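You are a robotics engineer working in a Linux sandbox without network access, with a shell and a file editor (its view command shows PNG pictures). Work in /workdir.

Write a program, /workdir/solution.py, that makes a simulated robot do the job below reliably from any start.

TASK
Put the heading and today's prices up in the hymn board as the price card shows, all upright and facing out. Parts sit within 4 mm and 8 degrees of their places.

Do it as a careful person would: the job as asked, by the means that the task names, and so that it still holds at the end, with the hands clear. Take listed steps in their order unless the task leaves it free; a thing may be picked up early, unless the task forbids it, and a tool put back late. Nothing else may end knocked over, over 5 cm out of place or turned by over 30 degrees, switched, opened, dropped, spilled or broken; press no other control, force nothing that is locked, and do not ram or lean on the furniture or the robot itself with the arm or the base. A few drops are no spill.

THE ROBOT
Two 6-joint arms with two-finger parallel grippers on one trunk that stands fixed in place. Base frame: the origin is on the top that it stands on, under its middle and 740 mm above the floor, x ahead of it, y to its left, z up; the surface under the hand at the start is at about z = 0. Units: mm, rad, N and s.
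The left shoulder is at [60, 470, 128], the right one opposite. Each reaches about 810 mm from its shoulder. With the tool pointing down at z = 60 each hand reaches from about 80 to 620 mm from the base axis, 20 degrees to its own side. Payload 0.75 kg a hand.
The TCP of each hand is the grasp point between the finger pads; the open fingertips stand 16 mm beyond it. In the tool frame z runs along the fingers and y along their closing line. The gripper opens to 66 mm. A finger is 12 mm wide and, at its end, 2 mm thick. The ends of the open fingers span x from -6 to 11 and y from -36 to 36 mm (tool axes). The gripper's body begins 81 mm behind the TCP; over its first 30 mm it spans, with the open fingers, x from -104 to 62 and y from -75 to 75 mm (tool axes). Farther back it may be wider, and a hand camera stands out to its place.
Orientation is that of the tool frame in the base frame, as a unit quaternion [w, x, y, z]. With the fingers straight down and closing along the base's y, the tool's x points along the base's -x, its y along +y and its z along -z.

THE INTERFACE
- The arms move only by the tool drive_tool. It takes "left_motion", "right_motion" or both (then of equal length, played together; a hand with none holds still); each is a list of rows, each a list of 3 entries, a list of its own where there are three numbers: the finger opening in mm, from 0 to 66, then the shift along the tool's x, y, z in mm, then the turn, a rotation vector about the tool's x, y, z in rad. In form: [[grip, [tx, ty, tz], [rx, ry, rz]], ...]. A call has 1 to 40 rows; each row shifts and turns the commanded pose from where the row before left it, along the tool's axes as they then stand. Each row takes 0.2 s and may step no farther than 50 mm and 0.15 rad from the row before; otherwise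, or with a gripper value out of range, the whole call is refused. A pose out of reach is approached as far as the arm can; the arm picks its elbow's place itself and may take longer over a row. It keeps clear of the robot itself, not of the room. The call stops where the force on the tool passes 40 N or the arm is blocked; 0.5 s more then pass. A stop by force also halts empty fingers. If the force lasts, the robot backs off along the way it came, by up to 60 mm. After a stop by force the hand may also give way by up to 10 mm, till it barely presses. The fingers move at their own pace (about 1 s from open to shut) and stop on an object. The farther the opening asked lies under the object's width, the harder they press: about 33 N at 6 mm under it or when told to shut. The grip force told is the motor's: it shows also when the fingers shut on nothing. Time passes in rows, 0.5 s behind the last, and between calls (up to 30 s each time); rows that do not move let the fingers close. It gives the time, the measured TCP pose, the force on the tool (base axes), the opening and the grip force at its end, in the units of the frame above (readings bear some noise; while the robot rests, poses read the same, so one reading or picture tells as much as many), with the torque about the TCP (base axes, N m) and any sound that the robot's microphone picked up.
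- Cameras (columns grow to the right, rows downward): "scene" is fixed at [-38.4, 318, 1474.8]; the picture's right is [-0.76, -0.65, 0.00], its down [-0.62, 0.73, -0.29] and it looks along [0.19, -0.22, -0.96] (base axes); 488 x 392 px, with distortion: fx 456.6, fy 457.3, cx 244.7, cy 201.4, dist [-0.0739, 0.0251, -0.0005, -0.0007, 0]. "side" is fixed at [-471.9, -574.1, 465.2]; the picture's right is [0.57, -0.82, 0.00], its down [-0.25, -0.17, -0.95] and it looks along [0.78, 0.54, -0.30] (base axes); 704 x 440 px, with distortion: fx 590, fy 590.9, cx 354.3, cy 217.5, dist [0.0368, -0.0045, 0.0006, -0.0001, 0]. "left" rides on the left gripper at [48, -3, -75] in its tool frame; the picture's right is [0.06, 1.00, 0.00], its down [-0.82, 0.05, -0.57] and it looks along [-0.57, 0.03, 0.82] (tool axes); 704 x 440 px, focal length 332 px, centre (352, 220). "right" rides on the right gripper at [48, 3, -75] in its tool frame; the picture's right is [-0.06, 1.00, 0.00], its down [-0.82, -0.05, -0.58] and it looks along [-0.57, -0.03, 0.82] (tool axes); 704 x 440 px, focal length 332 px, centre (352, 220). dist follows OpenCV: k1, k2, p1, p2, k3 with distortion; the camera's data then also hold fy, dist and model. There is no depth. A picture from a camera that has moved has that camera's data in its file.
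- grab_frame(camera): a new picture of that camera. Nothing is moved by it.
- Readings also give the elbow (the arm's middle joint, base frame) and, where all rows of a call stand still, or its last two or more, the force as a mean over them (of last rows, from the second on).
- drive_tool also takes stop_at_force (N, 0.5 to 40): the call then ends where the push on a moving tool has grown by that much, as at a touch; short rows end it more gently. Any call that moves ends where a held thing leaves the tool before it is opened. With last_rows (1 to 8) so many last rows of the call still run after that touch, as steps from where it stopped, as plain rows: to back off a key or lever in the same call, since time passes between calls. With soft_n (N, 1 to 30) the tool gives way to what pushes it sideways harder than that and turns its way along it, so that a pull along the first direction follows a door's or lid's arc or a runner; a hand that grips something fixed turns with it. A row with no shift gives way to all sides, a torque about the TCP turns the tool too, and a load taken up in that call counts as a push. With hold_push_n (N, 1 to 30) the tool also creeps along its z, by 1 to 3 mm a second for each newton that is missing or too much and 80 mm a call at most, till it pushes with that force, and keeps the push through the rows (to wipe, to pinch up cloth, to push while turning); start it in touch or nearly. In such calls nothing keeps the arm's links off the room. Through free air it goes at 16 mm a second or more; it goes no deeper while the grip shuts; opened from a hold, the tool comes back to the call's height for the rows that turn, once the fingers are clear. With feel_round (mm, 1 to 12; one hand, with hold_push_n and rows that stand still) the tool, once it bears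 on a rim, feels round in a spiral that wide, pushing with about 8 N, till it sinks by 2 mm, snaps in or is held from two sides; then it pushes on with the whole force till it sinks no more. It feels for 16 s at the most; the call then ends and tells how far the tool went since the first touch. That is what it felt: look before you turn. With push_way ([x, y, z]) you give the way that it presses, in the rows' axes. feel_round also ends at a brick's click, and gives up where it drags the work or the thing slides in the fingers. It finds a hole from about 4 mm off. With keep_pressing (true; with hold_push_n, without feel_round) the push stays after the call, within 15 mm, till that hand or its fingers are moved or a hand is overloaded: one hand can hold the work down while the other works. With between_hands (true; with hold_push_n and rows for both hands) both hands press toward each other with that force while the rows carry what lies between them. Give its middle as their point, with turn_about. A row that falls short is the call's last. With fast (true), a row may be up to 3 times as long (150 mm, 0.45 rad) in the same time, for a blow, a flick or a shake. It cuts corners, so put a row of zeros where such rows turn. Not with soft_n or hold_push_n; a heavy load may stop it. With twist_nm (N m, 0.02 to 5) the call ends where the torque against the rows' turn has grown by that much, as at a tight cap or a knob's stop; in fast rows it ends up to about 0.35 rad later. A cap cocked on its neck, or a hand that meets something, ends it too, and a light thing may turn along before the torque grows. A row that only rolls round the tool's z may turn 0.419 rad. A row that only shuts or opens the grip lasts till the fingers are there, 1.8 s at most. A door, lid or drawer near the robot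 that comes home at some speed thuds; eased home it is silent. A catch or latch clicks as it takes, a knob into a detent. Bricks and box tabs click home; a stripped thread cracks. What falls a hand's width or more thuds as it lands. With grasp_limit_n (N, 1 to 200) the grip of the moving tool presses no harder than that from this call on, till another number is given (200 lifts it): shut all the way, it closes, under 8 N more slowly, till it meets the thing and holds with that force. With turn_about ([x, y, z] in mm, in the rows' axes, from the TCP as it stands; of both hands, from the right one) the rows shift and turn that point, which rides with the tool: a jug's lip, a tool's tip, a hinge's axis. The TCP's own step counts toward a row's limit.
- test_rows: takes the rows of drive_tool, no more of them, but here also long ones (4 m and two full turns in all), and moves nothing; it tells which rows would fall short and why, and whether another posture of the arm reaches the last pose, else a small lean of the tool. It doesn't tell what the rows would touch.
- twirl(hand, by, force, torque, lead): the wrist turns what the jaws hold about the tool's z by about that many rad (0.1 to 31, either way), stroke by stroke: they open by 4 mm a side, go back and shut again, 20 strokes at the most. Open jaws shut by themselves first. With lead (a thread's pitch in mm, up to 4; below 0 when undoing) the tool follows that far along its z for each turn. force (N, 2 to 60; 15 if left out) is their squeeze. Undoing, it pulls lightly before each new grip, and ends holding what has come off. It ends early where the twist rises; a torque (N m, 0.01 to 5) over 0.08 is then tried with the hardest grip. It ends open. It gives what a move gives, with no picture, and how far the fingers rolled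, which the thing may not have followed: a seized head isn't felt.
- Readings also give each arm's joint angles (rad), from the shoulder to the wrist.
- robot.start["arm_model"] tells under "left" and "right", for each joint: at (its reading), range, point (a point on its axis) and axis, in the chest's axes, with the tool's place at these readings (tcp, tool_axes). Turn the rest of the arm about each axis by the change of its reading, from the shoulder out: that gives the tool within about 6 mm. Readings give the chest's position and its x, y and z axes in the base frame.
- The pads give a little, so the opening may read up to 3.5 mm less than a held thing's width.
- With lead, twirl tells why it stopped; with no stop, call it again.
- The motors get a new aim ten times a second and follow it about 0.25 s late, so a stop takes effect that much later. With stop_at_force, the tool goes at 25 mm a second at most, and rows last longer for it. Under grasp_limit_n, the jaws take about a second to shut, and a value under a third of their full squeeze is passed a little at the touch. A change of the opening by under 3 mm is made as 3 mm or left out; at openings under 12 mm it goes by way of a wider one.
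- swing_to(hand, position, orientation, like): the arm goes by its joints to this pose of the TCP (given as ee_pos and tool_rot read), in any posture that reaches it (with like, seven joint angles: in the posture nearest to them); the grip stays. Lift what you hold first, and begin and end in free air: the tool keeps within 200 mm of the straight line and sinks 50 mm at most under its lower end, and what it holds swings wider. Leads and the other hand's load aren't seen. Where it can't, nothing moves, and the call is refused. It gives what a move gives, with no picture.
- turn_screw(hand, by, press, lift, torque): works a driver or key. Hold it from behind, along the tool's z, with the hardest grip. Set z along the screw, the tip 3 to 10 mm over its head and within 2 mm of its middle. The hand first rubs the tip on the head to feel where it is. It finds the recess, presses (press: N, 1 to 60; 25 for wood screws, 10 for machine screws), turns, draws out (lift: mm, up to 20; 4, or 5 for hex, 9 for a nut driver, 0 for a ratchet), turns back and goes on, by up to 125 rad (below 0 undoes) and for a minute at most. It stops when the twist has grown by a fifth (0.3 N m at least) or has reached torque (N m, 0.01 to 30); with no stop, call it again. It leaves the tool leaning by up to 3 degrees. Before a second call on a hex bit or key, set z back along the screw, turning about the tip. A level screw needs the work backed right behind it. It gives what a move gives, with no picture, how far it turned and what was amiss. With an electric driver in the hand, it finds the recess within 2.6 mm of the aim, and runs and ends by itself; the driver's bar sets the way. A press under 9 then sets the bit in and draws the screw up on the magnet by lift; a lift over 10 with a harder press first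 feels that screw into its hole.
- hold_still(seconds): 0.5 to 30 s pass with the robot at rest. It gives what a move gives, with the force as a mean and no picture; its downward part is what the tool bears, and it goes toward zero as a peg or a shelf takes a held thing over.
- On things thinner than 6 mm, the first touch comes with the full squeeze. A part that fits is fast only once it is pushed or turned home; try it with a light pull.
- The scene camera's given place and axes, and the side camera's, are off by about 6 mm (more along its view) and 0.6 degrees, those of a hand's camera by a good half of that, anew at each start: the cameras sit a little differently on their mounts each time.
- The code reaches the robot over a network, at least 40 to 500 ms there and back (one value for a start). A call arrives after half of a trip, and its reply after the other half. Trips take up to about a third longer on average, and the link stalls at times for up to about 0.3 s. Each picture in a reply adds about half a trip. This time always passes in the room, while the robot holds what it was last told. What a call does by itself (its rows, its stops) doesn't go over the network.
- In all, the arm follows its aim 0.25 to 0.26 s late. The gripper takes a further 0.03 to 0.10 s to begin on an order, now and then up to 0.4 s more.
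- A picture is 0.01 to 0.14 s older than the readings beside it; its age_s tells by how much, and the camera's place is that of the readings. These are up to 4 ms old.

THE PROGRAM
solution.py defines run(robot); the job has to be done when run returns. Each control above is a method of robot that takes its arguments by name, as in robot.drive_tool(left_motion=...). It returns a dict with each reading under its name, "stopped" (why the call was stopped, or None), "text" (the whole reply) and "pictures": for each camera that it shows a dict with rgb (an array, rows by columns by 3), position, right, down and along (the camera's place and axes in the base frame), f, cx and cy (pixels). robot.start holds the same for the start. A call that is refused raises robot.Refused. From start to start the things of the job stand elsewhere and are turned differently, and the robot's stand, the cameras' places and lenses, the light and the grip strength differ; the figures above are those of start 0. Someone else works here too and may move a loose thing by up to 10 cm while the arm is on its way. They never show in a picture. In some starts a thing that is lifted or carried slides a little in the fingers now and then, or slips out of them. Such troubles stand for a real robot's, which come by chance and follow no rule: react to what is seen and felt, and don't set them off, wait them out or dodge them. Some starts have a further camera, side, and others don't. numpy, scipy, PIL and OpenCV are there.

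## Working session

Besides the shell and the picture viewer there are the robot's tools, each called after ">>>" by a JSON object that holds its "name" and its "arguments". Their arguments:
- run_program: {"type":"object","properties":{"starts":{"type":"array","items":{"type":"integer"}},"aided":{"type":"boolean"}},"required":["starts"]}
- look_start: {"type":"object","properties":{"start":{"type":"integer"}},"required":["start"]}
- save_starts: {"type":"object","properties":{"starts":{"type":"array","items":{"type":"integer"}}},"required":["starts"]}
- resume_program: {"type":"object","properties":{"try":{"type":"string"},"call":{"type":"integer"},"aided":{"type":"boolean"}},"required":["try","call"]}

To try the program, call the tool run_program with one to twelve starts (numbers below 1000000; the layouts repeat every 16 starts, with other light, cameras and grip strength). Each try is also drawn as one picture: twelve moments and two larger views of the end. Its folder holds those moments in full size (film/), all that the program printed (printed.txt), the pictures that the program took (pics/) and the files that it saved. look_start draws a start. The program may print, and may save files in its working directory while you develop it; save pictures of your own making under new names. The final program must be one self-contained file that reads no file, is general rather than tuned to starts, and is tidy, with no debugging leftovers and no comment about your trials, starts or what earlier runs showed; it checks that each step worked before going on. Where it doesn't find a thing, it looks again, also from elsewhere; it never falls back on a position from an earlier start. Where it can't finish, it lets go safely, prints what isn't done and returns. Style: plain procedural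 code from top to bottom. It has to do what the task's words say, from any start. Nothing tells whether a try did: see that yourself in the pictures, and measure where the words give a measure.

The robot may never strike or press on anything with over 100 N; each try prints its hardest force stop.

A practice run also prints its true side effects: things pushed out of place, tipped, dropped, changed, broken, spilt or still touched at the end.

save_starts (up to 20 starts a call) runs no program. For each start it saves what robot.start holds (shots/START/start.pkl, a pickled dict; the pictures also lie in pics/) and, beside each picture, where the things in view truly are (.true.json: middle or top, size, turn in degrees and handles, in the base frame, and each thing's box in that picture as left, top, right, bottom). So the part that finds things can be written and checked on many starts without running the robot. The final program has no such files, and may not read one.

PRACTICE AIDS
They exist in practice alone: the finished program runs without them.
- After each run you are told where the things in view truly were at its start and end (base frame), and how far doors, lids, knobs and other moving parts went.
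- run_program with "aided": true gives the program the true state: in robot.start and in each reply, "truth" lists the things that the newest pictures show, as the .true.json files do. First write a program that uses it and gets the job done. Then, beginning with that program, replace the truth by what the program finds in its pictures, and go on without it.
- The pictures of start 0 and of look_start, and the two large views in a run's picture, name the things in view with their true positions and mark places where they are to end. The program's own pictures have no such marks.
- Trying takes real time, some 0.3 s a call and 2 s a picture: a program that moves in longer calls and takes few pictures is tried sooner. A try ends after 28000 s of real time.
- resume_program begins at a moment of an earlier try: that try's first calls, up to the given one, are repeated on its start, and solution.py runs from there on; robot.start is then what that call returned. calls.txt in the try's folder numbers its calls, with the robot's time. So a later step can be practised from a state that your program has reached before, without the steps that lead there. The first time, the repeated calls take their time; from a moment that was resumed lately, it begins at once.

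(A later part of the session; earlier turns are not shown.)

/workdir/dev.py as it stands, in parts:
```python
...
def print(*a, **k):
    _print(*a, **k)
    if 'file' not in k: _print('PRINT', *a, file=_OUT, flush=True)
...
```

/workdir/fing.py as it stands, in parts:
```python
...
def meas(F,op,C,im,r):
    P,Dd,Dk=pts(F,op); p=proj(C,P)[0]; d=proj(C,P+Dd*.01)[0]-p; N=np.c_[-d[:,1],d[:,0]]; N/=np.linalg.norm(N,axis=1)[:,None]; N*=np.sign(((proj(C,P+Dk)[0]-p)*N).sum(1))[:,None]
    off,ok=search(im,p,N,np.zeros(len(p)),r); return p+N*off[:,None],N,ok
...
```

>>> {"name": "run_program", "arguments": {"starts": [210,211,212,213,214,215,216,217,218,219,220,221]}}

```text
start 210: the program ran to its end; ended at 719 s after 475 calls; force stops 0; side effects: none; picture: runs/035_start210/film.png
truly, at the start (base frame, mm): hymn board middle [264.0, 46.0, 111.0], turned -91.0 degrees; heading board middle [525.0, 355.0, 50.0], turned -90.0 degrees; tea slat middle [475.0, 355.0, 38.0], turned -90.0 degrees; number eight tile middle [311.0, -179.0, 38.0], turned -67.0 degrees; number zero tile middle [279.0, -258.0, 38.0], turned -67.0 degrees; coffee slat middle [325.0, 355.0, 38.0], turned -90.0 degrees; number nine tile middle [248.0, -336.0, 38.0], turned -67.0 degrees; number five tile middle [335.0, -234.0, 38.0], turned -67.0 degrees; doughnut slat middle [425.0, 355.0, 38.0], turned -90.0 degrees; number six tile middle [256.0, -203.0, 38.0], turned -67.0 degrees; number five tile middle [201.0, -226.0, 38.0], turned -67.0 degrees; number two tile middle [358.0, -289.0, 38.0], turned -67.0 degrees; number three tile middle [224.0, -281.0, 38.0], turned -67.0 degrees; number rack middle [279.0, -258.0, 9.0], turned -67.0 degrees; number seven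 tile middle [303.0, -313.0, 38.0], turned -67.0 degrees; price card middle [608.0, -216.0, 133.0], turned -97.0 degrees
truly, at the end (base frame, mm): hymn board middle [264.0, 46.0, 111.0], turned -91.0 degrees; heading board middle [339.0, 44.0, 212.0], turned -91.0 degrees; tea slat middle [290.0, 117.0, 148.0], turned -91.0 degrees; number eight tile middle [288.0, 20.0, 148.0], turned -91.0 degrees; number zero tile middle [287.0, -31.0, 148.0], turned -91.0 degrees; coffee slat middle [239.0, 118.0, 96.0], turned -91.0 degrees; number nine tile middle [238.0, 20.0, 96.0], turned -91.0 degrees; number five tile middle [188.0, -31.0, 44.0], turned -91.0 degrees; doughnut slat middle [189.0, 118.0, 44.0], turned -91.0 degrees; number six tile middle [188.0, 22.0, 44.0], turned -91.0 degrees; number five tile middle [238.0, -31.0, 96.0], turned -91.0 degrees; number three tile middle [226.0, -281.0, 38.0], turned -67.0 degrees; number rack middle [281.0, -257.0, 9.0], turned -67.0 degrees; number seven tile middle [305.0, -312.0, 38.0], turned -67.0 degrees; number two tile middle [360.0, -289.0, 38.0], turned -67.0 degrees
The heading and all prices are up.

start 211: the program ran to its end; ended at 730 s after 426 calls; force stops 0; side effects: none; picture: runs/035_start211/film.png
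truly, at the start (base frame, mm): hymn board middle [338.0, 60.0, 111.0], turned -88.0 degrees; heading board middle [403.0, 340.0, 50.0], turned -107.0 degrees; tea slat middle [355.0, 355.0, 38.0], turned -107.0 degrees; number eight tile middle [329.0, -175.0, 38.0], turned -68.0 degrees; number zero tile middle [295.0, -252.0, 38.0], turned -68.0 degrees; coffee slat middle [212.0, 399.0, 38.0], turned -107.0 degrees; number nine tile middle [261.0, -330.0, 38.0], turned -68.0 degrees; number five tile middle [351.0, -230.0, 38.0], turned -68.0 degrees; doughnut slat middle [307.0, 370.0, 38.0], turned -107.0 degrees; number six tile middle [273.0, -197.0, 38.0], turned -68.0 degrees; number five tile middle [217.0, -219.0, 38.0], turned -68.0 degrees; number three tile middle [239.0, -274.0, 38.0], turned -68.0 degrees; number rack middle [295.0, -252.0, 9.0], turned -68.0 degrees; number seven tile middle [317.0, -308.0, 38.0], turned -68.0 degrees; number two tile middle [373.0, -286.0, 38.0], turned -68.0 degrees; cocoa slat middle [259.0, 385.0, 38.0], turned -107.0 degrees
truly, at the end (base frame, mm): hymn board middle [338.0, 60.0, 111.0], turned -88.0 degrees; heading board middle [413.0, 63.0, 212.0], turned -88.0 degrees; tea slat middle [360.0, 133.0, 148.0], turned -88.0 degrees; number eight tile middle [364.0, 36.0, 148.0], turned -88.0 degrees; number zero tile middle [366.0, -16.0, 148.0], turned -88.0 degrees; coffee slat middle [310.0, 131.0, 96.0], turned -88.0 degrees; number nine tile middle [314.0, 34.0, 96.0], turned -88.0 degrees; number five tile middle [316.0, -18.0, 96.0], turned -88.0 degrees; doughnut slat middle [260.0, 128.0, 44.0], turned -88.0 degrees; number six tile middle [264.0, 32.0, 44.0], turned -88.0 degrees; number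 five tile middle [266.0, -20.0, 44.0], turned -88.0 degrees; number three tile middle [238.0, -275.0, 38.0], turned -69.0 degrees; cocoa slat middle [259.0, 385.0, 38.0], turned -107.0 degrees; number rack middle [294.0, -253.0, 9.0], turned -69.0 degrees; number seven tile middle [316.0, -309.0, 38.0], turned -69.0 degrees; slat rack middle [307.0, 370.0, 9.0], turned -107.0 degrees
The heading and all prices are up.

start 212: the program ran to its end; ended at 760 s after 432 calls; force stops 0; side effects: none; picture: runs/035_start212/film.png
truly, at the start (base frame, mm): hymn board middle [325.0, 55.0, 111.0], turned -86.0 degrees; heading board middle [382.0, 348.0, 50.0], turned -92.0 degrees; tea slat middle [332.0, 350.0, 38.0], turned -92.0 degrees; number eight tile middle [314.0, -237.0, 38.0], turned -115.0 degrees; number zero tile middle [234.0, -265.0, 38.0], turned -115.0 degrees; coffee slat middle [182.0, 355.0, 38.0], turned -92.0 degrees; number nine tile middle [154.0, -294.0, 38.0], turned -115.0 degrees; number five tile middle [288.0, -291.0, 38.0], turned -115.0 degrees; doughnut slat middle [282.0, 351.0, 38.0], turned -92.0 degrees; number six tile middle [260.0, -211.0, 38.0], turned -115.0 degrees; number five tile middle [206.0, -185.0, 38.0], turned -115.0 degrees; number three tile middle [180.0, -240.0, 38.0], turned -115.0 degrees; number rack middle [234.0, -265.0, 9.0], turned -115.0 degrees; cocoa slat middle [232.0, 353.0, 38.0], turned -92.0 degrees; slat rack middle [282.0, 351.0, 9.0], turned -92.0 degrees; number seven tile middle [208.0, -320.0, 38.0], turned -115.0 degrees
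truly, at the end (base frame, mm): hymn board middle [325.0, 55.0, 111.0], turned -86.0 degrees; heading board middle [399.0, 61.0, 212.0], turned -86.0 degrees; tea slat middle [344.0, 128.0, 148.0], turned -86.0 degrees; number eight tile middle [351.0, 31.0, 148.0], turned -86.0 degrees; number zero tile middle [355.0, -20.0, 148.0], turned -86.0 degrees; coffee slat middle [295.0, 125.0, 96.0], turned -86.0 degrees; number nine tile middle [302.0, 29.0, 96.0], turned -85.0 degrees; number five tile middle [306.0, -24.0, 96.0], turned -86.0 degrees; doughnut slat middle [245.0, 120.0, 44.0], turned -86.0 degrees; number six tile middle [252.0, 25.0, 44.0], turned -86.0 degrees; number five tile middle [256.0, -27.0, 44.0], turned -86.0 degrees; number three tile middle [182.0, -240.0, 38.0], turned -116.0 degrees; number seven tile middle [210.0, -320.0, 38.0], turned -116.0 degrees; cocoa slat middle [232.0, 353.0, 38.0], turned -92.0 degrees; number rack middle [236.0, -266.0, 9.0], turned -116.0 degrees; number two tile middle [264.0, -346.0, 38.0], turned -116.0 degrees
The heading and all prices are up.

start 213: the program ran to its end; ended at 717 s after 421 calls; force stops 0; side effects: none; picture: runs/035_start213/film.png
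truly, at the start (base frame, mm): hymn board middle [243.0, 95.0, 111.0], turned -99.0 degrees; heading board middle [407.0, 433.0, 50.0], turned -83.0 degrees; tea slat middle [357.0, 427.0, 38.0], turned -83.0 degrees; number eight tile middle [318.0, -141.0, 38.0], turned -64.0 degrees; number zero tile middle [291.0, -222.0, 38.0], turned -64.0 degrees; coffee slat middle [208.0, 407.0, 38.0], turned -83.0 degrees; number nine tile middle [264.0, -302.0, 38.0], turned -64.0 degrees; number five tile middle [345.0, -195.0, 38.0], turned -64.0 degrees; doughnut slat middle [308.0, 420.0, 38.0], turned -83.0 degrees; number six tile middle [265.0, -168.0, 38.0], turned -64.0 degrees; number five tile middle [211.0, -194.0, 38.0], turned -64.0 degrees; number three tile middle [237.0, -248.0, 38.0], turned -64.0 degrees; number rack middle [291.0, -222.0, 9.0], turned -64.0 degrees; number two tile middle [371.0, -249.0, 38.0], turned -64.0 degrees; number seven tile middle [318.0, -276.0, 38.0], turned -64.0 degrees; cocoa slat middle [258.0, 414.0, 38.0], turned -83.0 degrees
truly, at the end (base frame, mm): hymn board middle [243.0, 95.0, 111.0], turned -99.0 degrees; heading board middle [317.0, 83.0, 212.0], turned -99.0 degrees; tea slat middle [279.0, 162.0, 148.0], turned -100.0 degrees; number eight tile middle [264.0, 67.0, 148.0], turned -99.0 degrees; number zero tile middle [255.0, 15.0, 148.0], turned -99.0 degrees; coffee slat middle [230.0, 170.0, 96.0], turned -99.0 degrees; number nine tile middle [214.0, 75.0, 96.0], turned -99.0 degrees; number five tile middle [206.0, 24.0, 96.0], turned -99.0 degrees; doughnut slat middle [180.0, 178.0, 44.0], turned -100.0 degrees; number six tile middle [165.0, 83.0, 44.0], turned -99.0 degrees; number five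 tile middle [157.0, 31.0, 44.0], turned -99.0 degrees; number three tile middle [239.0, -247.0, 38.0], turned -64.0 degrees; cocoa slat middle [258.0, 414.0, 38.0], turned -83.0 degrees; number rack middle [293.0, -221.0, 9.0], turned -65.0 degrees; number seven tile middle [319.0, -275.0, 38.0], turned -65.0 degrees; number two tile middle [373.0, -249.0, 38.0], turned -65.0 degrees
The heading and all prices are up.

start 214: the program ran to its end; ended at 811 s after 472 calls; force stops 0; side effects: none; picture: runs/035_start214/film.png
truly, at the start (base frame, mm): hymn board middle [286.0, 38.0, 111.0], turned -87.0 degrees; heading board middle [528.0, 356.0, 50.0], turned -81.0 degrees; tea slat middle [478.0, 348.0, 38.0], turned -81.0 degrees; number eight tile middle [252.0, -182.0, 38.0], turned -74.0 degrees; number zero tile middle [210.0, -256.0, 38.0], turned -74.0 degrees; coffee slat middle [330.0, 324.0, 38.0], turned -81.0 degrees; number nine tile middle [169.0, -330.0, 38.0], turned -74.0 degrees; number five tile middle [268.0, -240.0, 38.0], turned -74.0 degrees; doughnut slat middle [429.0, 340.0, 38.0], turned -81.0 degrees; number six tile middle [194.0, -199.0, 38.0], turned -74.0 degrees; number five tile middle [137.0, -215.0, 38.0], turned -74.0 degrees; number two tile middle [284.0, -298.0, 38.0], turned -74.0 degrees; cocoa slat middle [380.0, 332.0, 38.0], turned -81.0 degrees; price card middle [527.0, -228.0, 133.0], turned -97.0 degrees; number seven tile middle [227.0, -314.0, 38.0], turned -74.0 degrees; number rack middle [210.0, -256.0, 9.0], turned -74.0 degrees
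truly, at the end (base frame, mm): hymn board middle [251.0, 52.0, 111.0], turned -87.0 degrees; heading board middle [327.0, 55.0, 212.0], turned -87.0 degrees; tea slat middle [272.0, 125.0, 148.0], turned -87.0 degrees; number eight tile middle [278.0, 28.0, 148.0], turned -87.0 degrees; number zero tile middle [281.0, -23.0, 148.0], turned -87.0 degrees; coffee slat middle [222.0, 122.0, 96.0], turned -87.0 degrees; number nine tile middle [228.0, 25.0, 96.0], turned -87.0 degrees; number five tile middle [231.0, -26.0, 96.0], turned -87.0 degrees; doughnut slat middle [173.0, 119.0, 44.0], turned -87.0 degrees; number six tile middle [179.0, 22.0, 44.0], turned -87.0 degrees; number five tile middle [181.0, -29.0, 44.0], turned -87.0 degrees; number three tile middle [152.0, -274.0, 38.0], turned -74.0 degrees; number seven tile middle [226.0, -315.0, 38.0], turned -74.0 degrees; number rack middle [210.0, -257.0, 9.0], turned -74.0 degrees; number two tile middle [284.0, -298.0, 38.0], turned -74.0 degrees
learn_arm: the board has been moved
The heading and all prices are up.

start 215: the program ran to its end; ended at 777 s after 423 calls; force stops 0; side effects: none; picture: runs/035_start215/film.png
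truly, at the start (base frame, mm): hymn board middle [188.0, 108.0, 111.0], turned -83.0 degrees; heading board middle [407.0, 448.0, 50.0], turned -77.0 degrees; tea slat middle [358.0, 437.0, 38.0], turned -77.0 degrees; number eight tile middle [285.0, -169.0, 38.0], turned -113.0 degrees; number zero tile middle [206.0, -201.0, 38.0], turned -113.0 degrees; coffee slat middle [212.0, 404.0, 38.0], turned -77.0 degrees; number nine tile middle [127.0, -233.0, 38.0], turned -113.0 degrees; number five tile middle [261.0, -225.0, 38.0], turned -113.0 degrees; doughnut slat middle [309.0, 426.0, 38.0], turned -77.0 degrees; number six tile middle [229.0, -146.0, 38.0], turned -113.0 degrees; number five tile middle [174.0, -122.0, 38.0], turned -113.0 degrees; number two tile middle [238.0, -280.0, 38.0], turned -113.0 degrees; cocoa slat middle [261.0, 415.0, 38.0], turned -77.0 degrees; price card middle [523.0, -288.0, 133.0], turned -77.0 degrees; number seven tile middle [183.0, -256.0, 38.0], turned -113.0 degrees; slat rack middle [309.0, 426.0, 9.0], turned -77.0 degrees
truly, at the end (base frame, mm): hymn board middle [188.0, 108.0, 111.0], turned -83.0 degrees; heading board middle [263.0, 117.0, 212.0], turned -83.0 degrees; tea slat middle [205.0, 182.0, 148.0], turned -84.0 degrees; number eight tile middle [216.0, 86.0, 148.0], turned -83.0 degrees; number zero tile middle [222.0, 35.0, 148.0], turned -83.0 degrees; coffee slat middle [155.0, 177.0, 96.0], turned -83.0 degrees; number nine tile middle [166.0, 81.0, 96.0], turned -83.0 degrees; number five tile middle [123.0, 22.0, 44.0], turned -83.0 degrees; doughnut slat middle [106.0, 170.0, 44.0], turned -83.0 degrees; number six tile middle [117.0, 75.0, 44.0], turned -83.0 degrees; number five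 tile middle [173.0, 29.0, 96.0], turned -83.0 degrees; number three tile middle [149.0, -177.0, 38.0], turned -113.0 degrees; number seven tile middle [182.0, -255.0, 38.0], turned -113.0 degrees; number two tile middle [237.0, -278.0, 38.0], turned -113.0 degrees; number rack middle [205.0, -200.0, 9.0], turned -113.0 degrees; cocoa slat middle [260.0, 415.0, 38.0], turned -77.0 degrees
The heading and all prices are up.

start 216: the program ran to its end; ended at 748 s after 419 calls; force stops 0; side effects: none; picture: runs/035_start216/film.png
truly, at the start (base frame, mm): hymn board middle [309.0, -59.0, 111.0], turned -94.0 degrees; heading board middle [383.0, 269.0, 50.0], turned -89.0 degrees; tea slat middle [333.0, 269.0, 38.0], turned -89.0 degrees; number eight tile middle [333.0, -294.0, 38.0], turned -83.0 degrees; number zero tile middle [281.0, -361.0, 38.0], turned -83.0 degrees; coffee slat middle [183.0, 267.0, 38.0], turned -89.0 degrees; number nine tile middle [229.0, -428.0, 38.0], turned -83.0 degrees; number five tile middle [341.0, -353.0, 38.0], turned -83.0 degrees; doughnut slat middle [283.0, 268.0, 38.0], turned -89.0 degrees; number six tile middle [274.0, -301.0, 38.0], turned -83.0 degrees; number five tile middle [214.0, -308.0, 38.0], turned -83.0 degrees; number three tile middle [221.0, -368.0, 38.0], turned -83.0 degrees; number seven tile middle [288.0, -420.0, 38.0], turned -83.0 degrees; number two tile middle [348.0, -413.0, 38.0], turned -83.0 degrees; number rack middle [281.0, -361.0, 9.0], turned -83.0 degrees; cocoa slat middle [233.0, 267.0, 38.0], turned -89.0 degrees
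truly, at the end (base frame, mm): hymn board middle [309.0, -59.0, 111.0], turned -94.0 degrees; heading board middle [384.0, -63.0, 212.0], turned -94.0 degrees; tea slat middle [338.0, 12.0, 148.0], turned -94.0 degrees; number eight tile middle [333.0, -86.0, 148.0], turned -93.0 degrees; number zero tile middle [330.0, -137.0, 148.0], turned -93.0 degrees; coffee slat middle [289.0, 15.0, 96.0], turned -94.0 degrees; number nine tile middle [283.0, -81.0, 96.0], turned -93.0 degrees; number five tile middle [280.0, -133.0, 96.0], turned -93.0 degrees; doughnut slat middle [239.0, 17.0, 44.0], turned -94.0 degrees; number six tile middle [233.0, -80.0, 44.0], turned -93.0 degrees; number five tile middle [230.0, -131.0, 44.0], turned -93.0 degrees; cocoa slat middle [233.0, 267.0, 38.0], turned -89.0 degrees; number three tile middle [221.0, -369.0, 38.0], turned -83.0 degrees; slat rack middle [283.0, 268.0, 9.0], turned -89.0 degrees; number rack middle [281.0, -361.0, 9.0], turned -83.0 degrees; number seven tile middle [288.0, -421.0, 38.0], turned -83.0 degrees
The heading and all prices are up.

start 217: the program ran to its end; ended at 809 s after 435 calls; force stops 0; side effects: none; picture: runs/035_start217/film.png
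truly, at the start (base frame, mm): hymn board middle [258.0, 55.0, 111.0], turned -94.0 degrees; heading board middle [402.0, 350.0, 50.0], turned -104.0 degrees; tea slat middle [354.0, 362.0, 38.0], turned -104.0 degrees; number eight tile middle [274.0, -203.0, 38.0], turned -102.0 degrees; number zero tile middle [203.0, -250.0, 38.0], turned -102.0 degrees; coffee slat middle [208.0, 400.0, 38.0], turned -104.0 degrees; number nine tile middle [132.0, -296.0, 38.0], turned -102.0 degrees; number five tile middle [262.0, -262.0, 38.0], turned -102.0 degrees; doughnut slat middle [305.0, 375.0, 38.0], turned -104.0 degrees; number six tile middle [216.0, -191.0, 38.0], turned -102.0 degrees; number five tile middle [157.0, -178.0, 38.0], turned -102.0 degrees; number two tile middle [249.0, -321.0, 38.0], turned -102.0 degrees; number rack middle [203.0, -250.0, 9.0], turned -102.0 degrees; number three tile middle [144.0, -237.0, 38.0], turned -102.0 degrees; number seven tile middle [191.0, -308.0, 38.0], turned -102.0 degrees; price card middle [546.0, -310.0, 133.0], turned -95.0 degrees
truly, at the end (base frame, mm): hymn board middle [258.0, 55.0, 111.0], turned -94.0 degrees; heading board middle [333.0, 50.0, 212.0], turned -94.0 degrees; tea slat middle [287.0, 126.0, 148.0], turned -94.0 degrees; number eight tile middle [281.0, 28.0, 148.0], turned -94.0 degrees; number zero tile middle [278.0, -22.0, 148.0], turned -94.0 degrees; coffee slat middle [237.0, 128.0, 96.0], turned -94.0 degrees; number nine tile middle [231.0, 31.0, 96.0], turned -93.0 degrees; number five tile middle [228.0, -20.0, 96.0], turned -94.0 degrees; doughnut slat middle [187.0, 131.0, 44.0], turned -94.0 degrees; number six tile middle [181.0, 35.0, 44.0], turned -94.0 degrees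; number five tile middle [178.0, -17.0, 44.0], turned -94.0 degrees; number three tile middle [142.0, -238.0, 38.0], turned -101.0 degrees; number seven tile middle [189.0, -309.0, 38.0], turned -101.0 degrees; number rack middle [200.0, -250.0, 9.0], turned -101.0 degrees; number two tile middle [248.0, -321.0, 38.0], turned -101.0 degrees; cocoa slat middle [256.0, 387.0, 38.0], turned -104.0 degrees
The heading and all prices are up.

start 218: the program ran to its end; ended at 695 s after 463 calls; force stops 0; side effects: none; picture: runs/035_start218/film.png
truly, at the start (base frame, mm): hymn board middle [283.0, -64.0, 111.0], turned -91.0 degrees; heading board middle [308.0, 254.0, 50.0], turned -89.0 degrees; tea slat middle [258.0, 252.0, 38.0], turned -89.0 degrees; number eight tile middle [325.0, -280.0, 38.0], turned -84.0 degrees; number zero tile middle [272.0, -347.0, 38.0], turned -84.0 degrees; coffee slat middle [108.0, 249.0, 38.0], turned -89.0 degrees; number nine tile middle [219.0, -413.0, 38.0], turned -84.0 degrees; number five tile middle [332.0, -340.0, 38.0], turned -84.0 degrees; doughnut slat middle [208.0, 251.0, 38.0], turned -89.0 degrees; number six tile middle [266.0, -287.0, 38.0], turned -84.0 degrees; number five tile middle [206.0, -293.0, 38.0], turned -84.0 degrees; price card middle [510.0, -384.0, 133.0], turned -93.0 degrees; number two tile middle [338.0, -400.0, 38.0], turned -84.0 degrees; number seven tile middle [278.0, -406.0, 38.0], turned -84.0 degrees; number rack middle [272.0, -347.0, 9.0], turned -84.0 degrees; number three tile middle [212.0, -353.0, 38.0], turned -84.0 degrees
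truly, at the end (base frame, mm): hymn board middle [322.0, -16.0, 111.0], turned -90.0 degrees; heading board middle [396.0, -16.0, 212.0], turned -90.0 degrees; tea slat middle [347.0, 56.0, 148.0], turned -90.0 degrees; number eight tile middle [347.0, -41.0, 148.0], turned -90.0 degrees; number zero tile middle [346.0, -93.0, 148.0], turned -90.0 degrees; coffee slat middle [297.0, 55.0, 96.0], turned -90.0 degrees; number nine tile middle [297.0, -42.0, 96.0], turned -90.0 degrees; number five tile middle [297.0, -93.0, 96.0], turned -90.0 degrees; doughnut slat middle [247.0, 55.0, 44.0], turned -90.0 degrees; number six tile middle [247.0, -42.0, 44.0], turned -90.0 degrees; number five tile middle [246.0, -94.0, 44.0], turned -90.0 degrees; cocoa slat middle [158.0, 250.0, 38.0], turned -89.0 degrees; slat rack middle [208.0, 251.0, 9.0], turned -89.0 degrees; number three tile middle [216.0, -352.0, 38.0], turned -84.0 degrees; number rack middle [276.0, -346.0, 9.0], turned -84.0 degrees; number seven tile middle [282.0, -405.0, 38.0], turned -84.0 degrees
learn_arm: the board has been moved
The heading and all prices are up.

start 219: the program ran to its end; ended at 765 s after 424 calls; force stops 0; side effects: none; picture: runs/035_start219/film.png
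truly, at the start (base frame, mm): hymn board middle [330.0, 52.0, 111.0], turned -81.0 degrees; heading board middle [410.0, 352.0, 50.0], turned -103.0 degrees; tea slat middle [362.0, 363.0, 38.0], turned -103.0 degrees; number eight tile middle [241.0, -188.0, 38.0], turned -80.0 degrees; number zero tile middle [192.0, -257.0, 38.0], turned -80.0 degrees; coffee slat middle [216.0, 397.0, 38.0], turned -103.0 degrees; number nine tile middle [143.0, -326.0, 38.0], turned -80.0 degrees; number five tile middle [251.0, -247.0, 38.0], turned -80.0 degrees; doughnut slat middle [313.0, 375.0, 38.0], turned -103.0 degrees; number six tile middle [182.0, -198.0, 38.0], turned -80.0 degrees; number five tile middle [123.0, -208.0, 38.0], turned -80.0 degrees; number two tile middle [261.0, -306.0, 38.0], turned -80.0 degrees; number seven tile middle [202.0, -316.0, 38.0], turned -80.0 degrees; number rack middle [192.0, -257.0, 9.0], turned -80.0 degrees; cocoa slat middle [264.0, 386.0, 38.0], turned -103.0 degrees; number three tile middle [133.0, -267.0, 38.0], turned -80.0 degrees
truly, at the end (base frame, mm): hymn board middle [330.0, 52.0, 111.0], turned -81.0 degrees; heading board middle [403.0, 64.0, 212.0], turned -81.0 degrees; tea slat middle [343.0, 127.0, 148.0], turned -82.0 degrees; number eight tile middle [358.0, 30.0, 148.0], turned -81.0 degrees; number zero tile middle [366.0, -21.0, 148.0], turned -82.0 degrees; coffee slat middle [295.0, 119.0, 96.0], turned -81.0 degrees; number nine tile middle [308.0, 23.0, 96.0], turned -81.0 degrees; number five tile middle [267.0, -35.0, 44.0], turned -81.0 degrees; doughnut slat middle [245.0, 111.0, 44.0], turned -81.0 degrees; number six tile middle [259.0, 16.0, 44.0], turned -81.0 degrees; number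 five tile middle [316.0, -28.0, 96.0], turned -81.0 degrees; number three tile middle [134.0, -267.0, 38.0], turned -80.0 degrees; number seven tile middle [203.0, -316.0, 38.0], turned -80.0 degrees; number rack middle [193.0, -257.0, 9.0], turned -80.0 degrees; number two tile middle [262.0, -306.0, 38.0], turned -80.0 degrees; cocoa slat middle [264.0, 386.0, 38.0], turned -103.0 degrees
The heading and all prices are up.

start 220: the program ran to its end; ended at 650 s after 417 calls; force stops 0; side effects: none; picture: runs/035_start220/film.png
truly, at the start (base frame, mm): hymn board middle [282.0, -44.0, 111.0], turned -84.0 degrees; heading board middle [435.0, 251.0, 50.0], turned -110.0 degrees; tea slat middle [389.0, 268.0, 38.0], turned -110.0 degrees; number eight tile middle [358.0, -295.0, 38.0], turned -73.0 degrees; number zero tile middle [318.0, -370.0, 38.0], turned -73.0 degrees; coffee slat middle [248.0, 320.0, 38.0], turned -110.0 degrees; number nine tile middle [279.0, -445.0, 38.0], turned -73.0 degrees; number five tile middle [376.0, -352.0, 38.0], turned -73.0 degrees; doughnut slat middle [342.0, 286.0, 38.0], turned -110.0 degrees; number six tile middle [301.0, -312.0, 38.0], turned -73.0 degrees; number five tile middle [243.0, -330.0, 38.0], turned -73.0 degrees; number three tile middle [261.0, -387.0, 38.0], turned -73.0 degrees; number rack middle [318.0, -370.0, 9.0], turned -73.0 degrees; cocoa slat middle [295.0, 303.0, 38.0], turned -110.0 degrees; number seven tile middle [336.0, -427.0, 38.0], turned -73.0 degrees; number two tile middle [393.0, -410.0, 38.0], turned -73.0 degrees
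truly, at the end (base frame, mm): hymn board middle [282.0, -44.0, 111.0], turned -84.0 degrees; heading board middle [357.0, -36.0, 212.0], turned -84.0 degrees; tea slat middle [299.0, 30.0, 148.0], turned -84.0 degrees; number eight tile middle [310.0, -67.0, 148.0], turned -84.0 degrees; number zero tile middle [315.0, -118.0, 148.0], turned -83.0 degrees; coffee slat middle [249.0, 24.0, 96.0], turned -84.0 degrees; number nine tile middle [260.0, -72.0, 96.0], turned -84.0 degrees; number five tile middle [217.0, -130.0, 44.0], turned -83.0 degrees; doughnut slat middle [199.0, 18.0, 44.0], turned -84.0 degrees; number six tile middle [211.0, -78.0, 44.0], turned -84.0 degrees; number five tile middle [266.0, -124.0, 96.0], turned -84.0 degrees; number three tile middle [258.0, -389.0, 38.0], turned -73.0 degrees; cocoa slat middle [295.0, 303.0, 38.0], turned -110.0 degrees; number rack middle [315.0, -371.0, 9.0], turned -73.0 degrees; slat rack middle [342.0, 286.0, 9.0], turned -110.0 degrees; number seven tile middle [333.0, -428.0, 38.0], turned -73.0 degrees
The heading and all prices are up.

start 221: the program ran to its end; ended at 661 s after 429 calls; force stops 0; side effects: none; picture: runs/035_start221/film.png
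truly, at the start (base frame, mm): hymn board middle [282.0, 50.0, 111.0], turned -95.0 degrees; heading board middle [433.0, 333.0, 50.0], turned -98.0 degrees; tea slat middle [384.0, 340.0, 38.0], turned -98.0 degrees; number eight tile middle [383.0, -210.0, 38.0], turned -83.0 degrees; number zero tile middle [331.0, -278.0, 38.0], turned -83.0 degrees; coffee slat middle [235.0, 361.0, 38.0], turned -98.0 degrees; number nine tile middle [279.0, -345.0, 38.0], turned -83.0 degrees; number five tile middle [390.0, -270.0, 38.0], turned -83.0 degrees; doughnut slat middle [334.0, 347.0, 38.0], turned -98.0 degrees; number six tile middle [323.0, -218.0, 38.0], turned -83.0 degrees; number five tile middle [264.0, -226.0, 38.0], turned -83.0 degrees; number three tile middle [271.0, -285.0, 38.0], turned -83.0 degrees; number rack middle [331.0, -278.0, 9.0], turned -83.0 degrees; number seven tile middle [339.0, -337.0, 38.0], turned -83.0 degrees; number two tile middle [398.0, -329.0, 38.0], turned -83.0 degrees; price card middle [624.0, -239.0, 133.0], turned -86.0 degrees
truly, at the end (base frame, mm): hymn board middle [282.0, 50.0, 111.0], turned -95.0 degrees; heading board middle [356.0, 45.0, 212.0], turned -95.0 degrees; tea slat middle [313.0, 120.0, 148.0], turned -95.0 degrees; number eight tile middle [305.0, 23.0, 148.0], turned -95.0 degrees; number zero tile middle [299.0, -29.0, 148.0], turned -95.0 degrees; coffee slat middle [264.0, 125.0, 96.0], turned -95.0 degrees; number nine tile middle [255.0, 28.0, 96.0], turned -95.0 degrees; number five tile middle [250.0, -23.0, 96.0], turned -95.0 degrees; doughnut slat middle [213.0, 128.0, 44.0], turned -95.0 degrees; number six tile middle [205.0, 32.0, 44.0], turned -95.0 degrees; number five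 tile middle [201.0, -20.0, 44.0], turned -95.0 degrees; number three tile middle [272.0, -286.0, 38.0], turned -82.0 degrees; cocoa slat middle [283.0, 354.0, 38.0], turned -98.0 degrees; number seven tile middle [339.0, -337.0, 38.0], turned -82.0 degrees; number rack middle [331.0, -278.0, 9.0], turned -82.0 degrees; slat rack middle [332.0, 347.0, 9.0], turned -98.0 degrees
The heading and all prices are up.
```

```bash
cd /workdir && cmp solution.py final_v7.py && ls runs/035_start218 && cat > /tmp/meas.py <<'E'
import numpy as np
# board; heading; tea 8 0; coffee 9 5; doughnut 6 5   (x y z yaw) from the "truly, at the end" lines
R={
210:"264 46 -91|339 44 212 -91|290 117 148 -91|288 20 148 -91|287 -31 148 -91|239 118 96 -91|238 20 96 -91|238 -31 96 -91|189 118 44 -91|188 22 44 -91|188 -31 44 -91",
211:"338 60 -88|413 63 212 -88|360 133 148 -88|364 36 148 -88|366 -16 148 -88|310 131 96 -88|314 34 96 -88|316 -18 96 -88|260 128 44 -88|264 32 44 -88|266 -20 44 -88",
212:"325 55 -86|399 61 212 -86|344 128 148 -86|351 31 148 -86|355 -20 148 -86|295 125 96 -86|302 29 96 -85|306 -24 96 -86|245 120 44 -86|252 25 44 -86|256 -27 44 -86",
213:"243 95 -99|317 83 212 -99|279 162 148 -100|264 67 148 -99|255 15 148 -99|230 170 96 -99|214 75 96 -99|206 24 96 -99|180 178 44 -100|165 83 44 -99|157 31 44 -99",
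214:"251 52 -87|327 55 212 -87|272 125 148 -87|278 28 148 -87|281 -23 148 -87|222 122 96 -87|228 25 96 -87|231 -26 96 -87|173 119 44 -87|179 22 44 -87|181 -29 44 -87",
215:"188 108 -83|263 117 212 -83|205 182 148 -84|216 86 148 -83|222 35 148 -83|155 177 96 -83|166 81 96 -83|173 29 96 -83|106 170 44 -83|117 75 44 -83|123 22 44 -83",
216:"309 -59 -94|384 -63 212 -94|338 12 148 -94|333 -86 148 -93|330 -137 148 -93|289 15 96 -94|283 -81 96 -93|280 -133 96 -93|239 17 44 -94|233 -80 44 -93|230 -131 44 -93",
217:"258 55 -94|333 50 212 -94|287 126 148 -94|281 28 148 -94|278 -22 148 -94|237 128 96 -94|231 31 96 -93|228 -20 96 -94|187 131 44 -94|181 35 44 -94|178 -17 44 -94",
218:"322 -16 -90|396 -16 212 -90|347 56 148 -90|347 -41 148 -90|346 -93 148 -90|297 55 96 -90|297 -42 96 -90|297 -93 96 -90|247 55 44 -90|247 -42 44 -90|246 -94 44 -90",
219:"330 52 -81|403 64 212 -81|343 127 148 -82|358 30 148 -81|366 -21 148 -82|295 119 96 -81|308 23 96 -81|316 -28 96 -81|245 111 44 -81|259 16 44 -81|267 -35 44 -81",
220:"282 -44 -84|357 -36 212 -84|299 30 148 -84|310 -67 148 -84|315 -118 148 -83|249 24 96 -84|260 -72 96 -84|266 -124 96 -84|199 18 44 -84|211 -78 44 -84|217 -130 44 -83",
221:"282 50 -95|356 45 212 -95|313 120 148 -95|305 23 148 -95|299 -29 148 -95|264 125 96 -95|255 28 96 -95|250 -23 96 -95|213 128 44 -95|205 32 44 -95|201 -20 44 -95"}
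W=[(0,75,212)]+[(u,v,z) for v,z in((25,148),(-25,96),(-75,44)) for u in(-72,25,77)]
for s,t in R.items():
    b,*P=[np.array(x.split(),float) for x in t.split('|')]; a=np.radians(b[2]); M=np.array([[np.cos(a),np.sin(a)],[-np.sin(a),np.cos(a)]])
    e=[np.linalg.norm(np.r_[M@(p[:2]-b[:2]),p[2]]-w) for p,w in zip(P,W)]
    print(s,'worst %.1f mm, %.0f deg'%(max(e),max(abs(p[3]-b[2]) for p in P)))
E
python /tmp/meas.py; grep -nE "truth|pickle|open\(|start [0-9]|trial|debug" solution.py
```

```text
calls.txt
film
film.png
pics
printed.txt
solution.py
210 worst 1.8 mm, 0 deg
211 worst 1.4 mm, 0 deg
212 worst 1.6 mm, 1 deg
213 worst 1.2 mm, 1 deg
214 worst 1.9 mm, 0 deg
215 worst 1.3 mm, 1 deg
216 worst 1.7 mm, 1 deg
217 worst 1.6 mm, 1 deg
218 worst 1.4 mm, 0 deg
219 worst 1.4 mm, 1 deg
220 worst 2.2 mm, 1 deg
221 worst 1.7 mm, 0 deg
```

View /workdir/runs/035_start218/film.png

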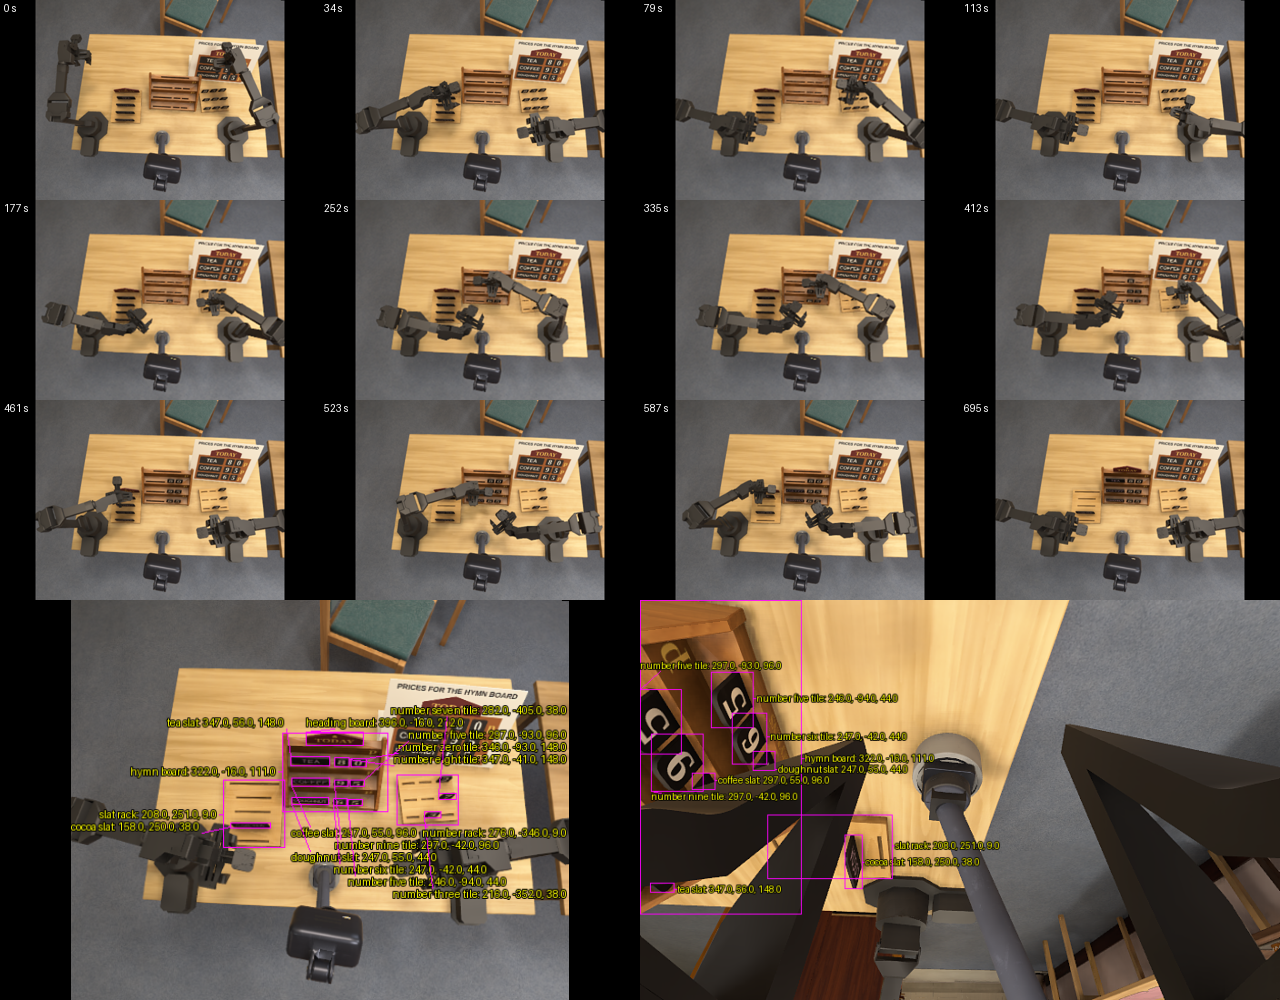

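>>> {"name": "run_program", "arguments": {"starts": [222,223,224,225]}}

```text
start 222: the program ran to its end; ended at 668 s after 446 calls; force stops 0; side effects: none; picture: runs/036_start222/film.png
truly, at the start (base frame, mm): hymn board middle [249.0, -3.0, 111.0], turned -92.0 degrees; heading board middle [373.0, 338.0, 50.0], turned -72.0 degrees; tea slat middle [325.0, 323.0, 38.0], turned -72.0 degrees; number eight tile middle [261.0, -229.0, 38.0], turned -56.0 degrees; number zero tile middle [244.0, -312.0, 38.0], turned -56.0 degrees; coffee slat middle [182.0, 277.0, 38.0], turned -72.0 degrees; number nine tile middle [228.0, -395.0, 38.0], turned -56.0 degrees; number five tile middle [294.0, -279.0, 38.0], turned -56.0 degrees; doughnut slat middle [278.0, 308.0, 38.0], turned -72.0 degrees; number six tile middle [211.0, -262.0, 38.0], turned -56.0 degrees; number five tile middle [161.0, -296.0, 38.0], turned -56.0 degrees; number two tile middle [328.0, -329.0, 38.0], turned -56.0 degrees; number seven tile middle [278.0, -362.0, 38.0], turned -56.0 degrees; number rack middle [244.0, -312.0, 9.0], turned -56.0 degrees; number three tile middle [195.0, -345.0, 38.0], turned -56.0 degrees; cocoa slat middle [230.0, 293.0, 38.0], turned -72.0 degrees
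truly, at the end (base frame, mm): hymn board middle [249.0, -3.0, 111.0], turned -92.0 degrees; heading board middle [324.0, -6.0, 212.0], turned -92.0 degrees; tea slat middle [276.0, 68.0, 148.0], turned -92.0 degrees; number eight tile middle [273.0, -29.0, 148.0], turned -92.0 degrees; number zero tile middle [272.0, -81.0, 148.0], turned -92.0 degrees; coffee slat middle [226.0, 69.0, 96.0], turned -92.0 degrees; number nine tile middle [223.0, -27.0, 96.0], turned -91.0 degrees; number five tile middle [222.0, -80.0, 96.0], turned -91.0 degrees; doughnut slat middle [176.0, 70.0, 44.0], turned -92.0 degrees; number six tile middle [174.0, -25.0, 44.0], turned -91.0 degrees; number five tile middle [172.0, -79.0, 44.0], turned -91.0 degrees; number three tile middle [195.0, -346.0, 38.0], turned -56.0 degrees; cocoa slat middle [229.0, 292.0, 38.0], turned -72.0 degrees; number rack middle [245.0, -312.0, 9.0], turned -56.0 degrees; slat rack middle [277.0, 307.0, 9.0], turned -72.0 degrees; number seven tile middle [278.0, -362.0, 38.0], turned -56.0 degrees
learn_arm: the left camera doesn't show the fingers
The heading and all prices are up.

start 223: the program ran to its end; ended at 691 s after 458 calls; force stops 0; side effects: none; picture: runs/036_start223/film.png
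truly, at the start (base frame, mm): hymn board middle [297.0, 59.0, 111.0], turned -85.0 degrees; heading board middle [451.0, 396.0, 50.0], turned -81.0 degrees; tea slat middle [401.0, 388.0, 38.0], turned -81.0 degrees; number eight tile middle [387.0, -207.0, 38.0], turned -82.0 degrees; number zero tile middle [336.0, -275.0, 38.0], turned -82.0 degrees; coffee slat middle [253.0, 364.0, 38.0], turned -81.0 degrees; number nine tile middle [284.0, -342.0, 38.0], turned -82.0 degrees; number five tile middle [395.0, -267.0, 38.0], turned -82.0 degrees; doughnut slat middle [352.0, 380.0, 38.0], turned -81.0 degrees; number six tile middle [328.0, -215.0, 38.0], turned -82.0 degrees; number five tile middle [268.0, -224.0, 38.0], turned -82.0 degrees; number three tile middle [276.0, -283.0, 38.0], turned -82.0 degrees; number rack middle [336.0, -275.0, 9.0], turned -82.0 degrees; number seven tile middle [344.0, -334.0, 38.0], turned -82.0 degrees; number two tile middle [403.0, -326.0, 38.0], turned -82.0 degrees; cocoa slat middle [303.0, 372.0, 38.0], turned -81.0 degrees
truly, at the end (base frame, mm): hymn board middle [345.0, 32.0, 111.0], turned -85.0 degrees; heading board middle [420.0, 38.0, 212.0], turned -85.0 degrees; tea slat middle [364.0, 106.0, 148.0], turned -85.0 degrees; number eight tile middle [373.0, 9.0, 148.0], turned -84.0 degrees; number zero tile middle [377.0, -42.0, 148.0], turned -84.0 degrees; coffee slat middle [315.0, 101.0, 96.0], turned -85.0 degrees; number nine tile middle [322.0, 5.0, 96.0], turned -85.0 degrees; number five tile middle [277.0, -52.0, 44.0], turned -85.0 degrees; doughnut slat middle [265.0, 97.0, 44.0], turned -85.0 degrees; number six tile middle [273.0, 0.0, 44.0], turned -85.0 degrees; number five tile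 middle [327.0, -47.0, 96.0], turned -85.0 degrees; number three tile middle [276.0, -283.0, 38.0], turned -82.0 degrees; cocoa slat middle [302.0, 372.0, 38.0], turned -81.0 degrees; number seven tile middle [344.0, -335.0, 38.0], turned -82.0 degrees; number rack middle [335.0, -275.0, 9.0], turned -82.0 degrees
learn_arm: the board has been moved
The heading and all prices are up.

start 224: the program ran to its end; ended at 672 s after 447 calls; force stops 0; side effects: none; picture: runs/036_start224/film.png
truly, at the start (base frame, mm): hymn board middle [247.0, 48.0, 111.0], turned -90.0 degrees; heading board middle [422.0, 336.0, 50.0], turned -116.0 degrees; tea slat middle [377.0, 358.0, 38.0], turned -116.0 degrees; number eight tile middle [297.0, -199.0, 38.0], turned -75.0 degrees; number zero tile middle [254.0, -272.0, 38.0], turned -75.0 degrees; coffee slat middle [242.0, 424.0, 38.0], turned -116.0 degrees; number nine tile middle [211.0, -345.0, 38.0], turned -75.0 degrees; number five tile middle [312.0, -257.0, 38.0], turned -75.0 degrees; doughnut slat middle [332.0, 380.0, 38.0], turned -116.0 degrees; number six tile middle [239.0, -214.0, 38.0], turned -75.0 degrees; number five tile middle [181.0, -229.0, 38.0], turned -75.0 degrees; number two tile middle [327.0, -315.0, 38.0], turned -75.0 degrees; number rack middle [254.0, -272.0, 9.0], turned -75.0 degrees; number three tile middle [196.0, -287.0, 38.0], turned -75.0 degrees; number seven tile middle [269.0, -330.0, 38.0], turned -75.0 degrees; price card middle [546.0, -309.0, 133.0], turned -108.0 degrees
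truly, at the end (base frame, mm): hymn board middle [247.0, 48.0, 111.0], turned -90.0 degrees; heading board middle [321.0, 48.0, 212.0], turned -90.0 degrees; tea slat middle [271.0, 119.0, 148.0], turned -90.0 degrees; number eight tile middle [272.0, 22.0, 148.0], turned -90.0 degrees; number zero tile middle [272.0, -29.0, 148.0], turned -90.0 degrees; coffee slat middle [221.0, 120.0, 96.0], turned -90.0 degrees; number nine tile middle [222.0, 22.0, 96.0], turned -90.0 degrees; number five tile middle [222.0, -30.0, 96.0], turned -90.0 degrees; doughnut slat middle [172.0, 120.0, 44.0], turned -90.0 degrees; number six tile middle [172.0, 22.0, 44.0], turned -90.0 degrees; number five tile middle [172.0, -29.0, 44.0], turned -90.0 degrees; number three tile middle [196.0, -288.0, 38.0], turned -75.0 degrees; number seven tile middle [269.0, -331.0, 38.0], turned -75.0 degrees; number rack middle [254.0, -273.0, 9.0], turned -75.0 degrees; number two tile middle [327.0, -316.0, 38.0], turned -75.0 degrees; cocoa slat middle [287.0, 402.0, 38.0], turned -116.0 degrees
The heading and all prices are up.

start 225: the program ran to its end; ended at 700 s after 444 calls; force stops 0; side effects: none; picture: runs/036_start225/film.png
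truly, at the start (base frame, mm): hymn board middle [253.0, -49.0, 111.0], turned -94.0 degrees; heading board middle [378.0, 243.0, 50.0], turned -89.0 degrees; tea slat middle [328.0, 242.0, 38.0], turned -89.0 degrees; number eight tile middle [363.0, -295.0, 38.0], turned -91.0 degrees; number zero tile middle [302.0, -354.0, 38.0], turned -91.0 degrees; coffee slat middle [178.0, 239.0, 38.0], turned -89.0 degrees; number nine tile middle [242.0, -413.0, 38.0], turned -91.0 degrees; number five tile middle [362.0, -355.0, 38.0], turned -91.0 degrees; doughnut slat middle [278.0, 241.0, 38.0], turned -89.0 degrees; number six tile middle [303.0, -294.0, 38.0], turned -91.0 degrees; number five tile middle [243.0, -293.0, 38.0], turned -91.0 degrees; number two tile middle [362.0, -415.0, 38.0], turned -91.0 degrees; number seven tile middle [302.0, -414.0, 38.0], turned -91.0 degrees; number three tile middle [242.0, -353.0, 38.0], turned -91.0 degrees; number rack middle [302.0, -354.0, 9.0], turned -91.0 degrees; price card middle [605.0, -451.0, 133.0], turned -93.0 degrees
truly, at the end (base frame, mm): hymn board middle [253.0, -49.0, 111.0], turned -94.0 degrees; heading board middle [327.0, -53.0, 212.0], turned -94.0 degrees; tea slat middle [282.0, 22.0, 148.0], turned -94.0 degrees; number eight tile middle [276.0, -76.0, 148.0], turned -94.0 degrees; number zero tile middle [272.0, -127.0, 148.0], turned -94.0 degrees; coffee slat middle [233.0, 25.0, 96.0], turned -94.0 degrees; number nine tile middle [226.0, -73.0, 96.0], turned -94.0 degrees; number five tile middle [173.0, -120.0, 44.0], turned -94.0 degrees; doughnut slat middle [183.0, 29.0, 44.0], turned -94.0 degrees; number six tile middle [176.0, -69.0, 44.0], turned -94.0 degrees; number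 five tile middle [223.0, -123.0, 96.0], turned -94.0 degrees; cocoa slat middle [228.0, 240.0, 38.0], turned -89.0 degrees; number three tile middle [241.0, -354.0, 38.0], turned -90.0 degrees; slat rack middle [278.0, 241.0, 9.0], turned -89.0 degrees; number rack middle [301.0, -354.0, 9.0], turned -90.0 degrees; number seven tile middle [301.0, -414.0, 38.0], turned -90.0 degrees
The heading and all prices are up.
```

```bash
cd /workdir && python - <<'E'
import re
s=open('/tmp/meas.py').read()
new='''R={222:"249 -3 -92|324 -6 212 -92|276 68 148 -92|273 -29 148 -92|272 -81 148 -92|226 69 96 -92|223 -27 96 -91|222 -80 96 -91|176 70 44 -92|174 -25 44 -91|172 -79 44 -91",
223:"345 32 -85|420 38 212 -85|364 106 148 -85|373 9 148 -84|377 -42 148 -84|315 101 96 -85|322 5 96 -85|327 -47 96 -85|265 97 44 -85|273 0 44 -85|277 -52 44 -85",
224:"247 48 -90|321 48 212 -90|271 119 148 -90|272 22 148 -90|272 -29 148 -90|221 120 96 -90|222 22 96 -90|222 -30 96 -90|172 120 44 -90|172 22 44 -90|172 -29 44 -90",
225:"253 -49 -94|327 -53 212 -94|282 22 148 -94|276 -76 148 -94|272 -127 148 -94|233 25 96 -94|226 -73 96 -94|223 -123 96 -94|183 29 44 -94|176 -69 44 -94|173 -120 44 -94"}
W=['''
exec(s.replace('W=[',new))
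E
ls runs/036_start222/pics | head -40 | tr '\n' ' '; head -c 700 runs/036_start222/pics/$(ls runs/036_start222/pics | grep left.json | sed -n 2p); echo; sed -n 1,40p runs/036_start222/calls.txt | cut -c1-70 | grep -i grab; echo; grep -h "^calib" runs/0[23]*/dev.txt | awk '{for(i=1;i<=NF;i++) if($i ~ /^[01]\.[0-9][0-9]$/) print $3, substr($i,1,3)}' | sort | uniq -c
```

```text
222 worst 1.8 mm, 1 deg
223 worst 1.3 mm, 1 deg
224 worst 1.4 mm, 0 deg
225 worst 1.5 mm, 0 deg
000_left.json 000_left.png 000_right.json 000_right.png 000_scene.json 000_scene.png 000_side.json 000_side.png 003_scene.json 003_scene.png 010_scene.json 010_scene.png 011_scene.json 011_scene.png 019_scene.json 019_scene.png 023_left.json 023_left.png 026_left.json 026_left.png 030_left.json 030_left.png 031_scene.json 031_scene.png 038_right.json 038_right.png 041_right.json 041_right.png 045_right.json 045_right.png 046_scene.json 046_scene.png 050_right.json 050_right.png 051_scene.json 051_scene.png 054_right.json 054_right.png 058_right.json 058_right.png {"position": [239.9, 197.5, 292.8], "right": [0.9998, 0.0188, -0.0108], "down": [0.0204, -0.6383, 0.7696], "along": [0.0076, -0.7695, -0.6385], "f": 331.9, "cx": 352.0, "cy": 220.0, "age_s": 0.027}
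3 2.2 s grab_frame
8 16.7 s grab_frame
9 17.8 s grab_frame
16 23.9 s grab_frame
19 30.1 s grab_frame
22 33.8 s grab_frame
25 37.7 s grab_frame
26 38.0 s grab_frame
31 51.0 s grab_frame
34 54.9 s grab_frame
37 59.0 s grab_frame
38 59.3 s grab_frame

      2 False 0.7
      8 True 0.7
      5 True 0.8
     41 True 0.9
     87 True 1.0
```

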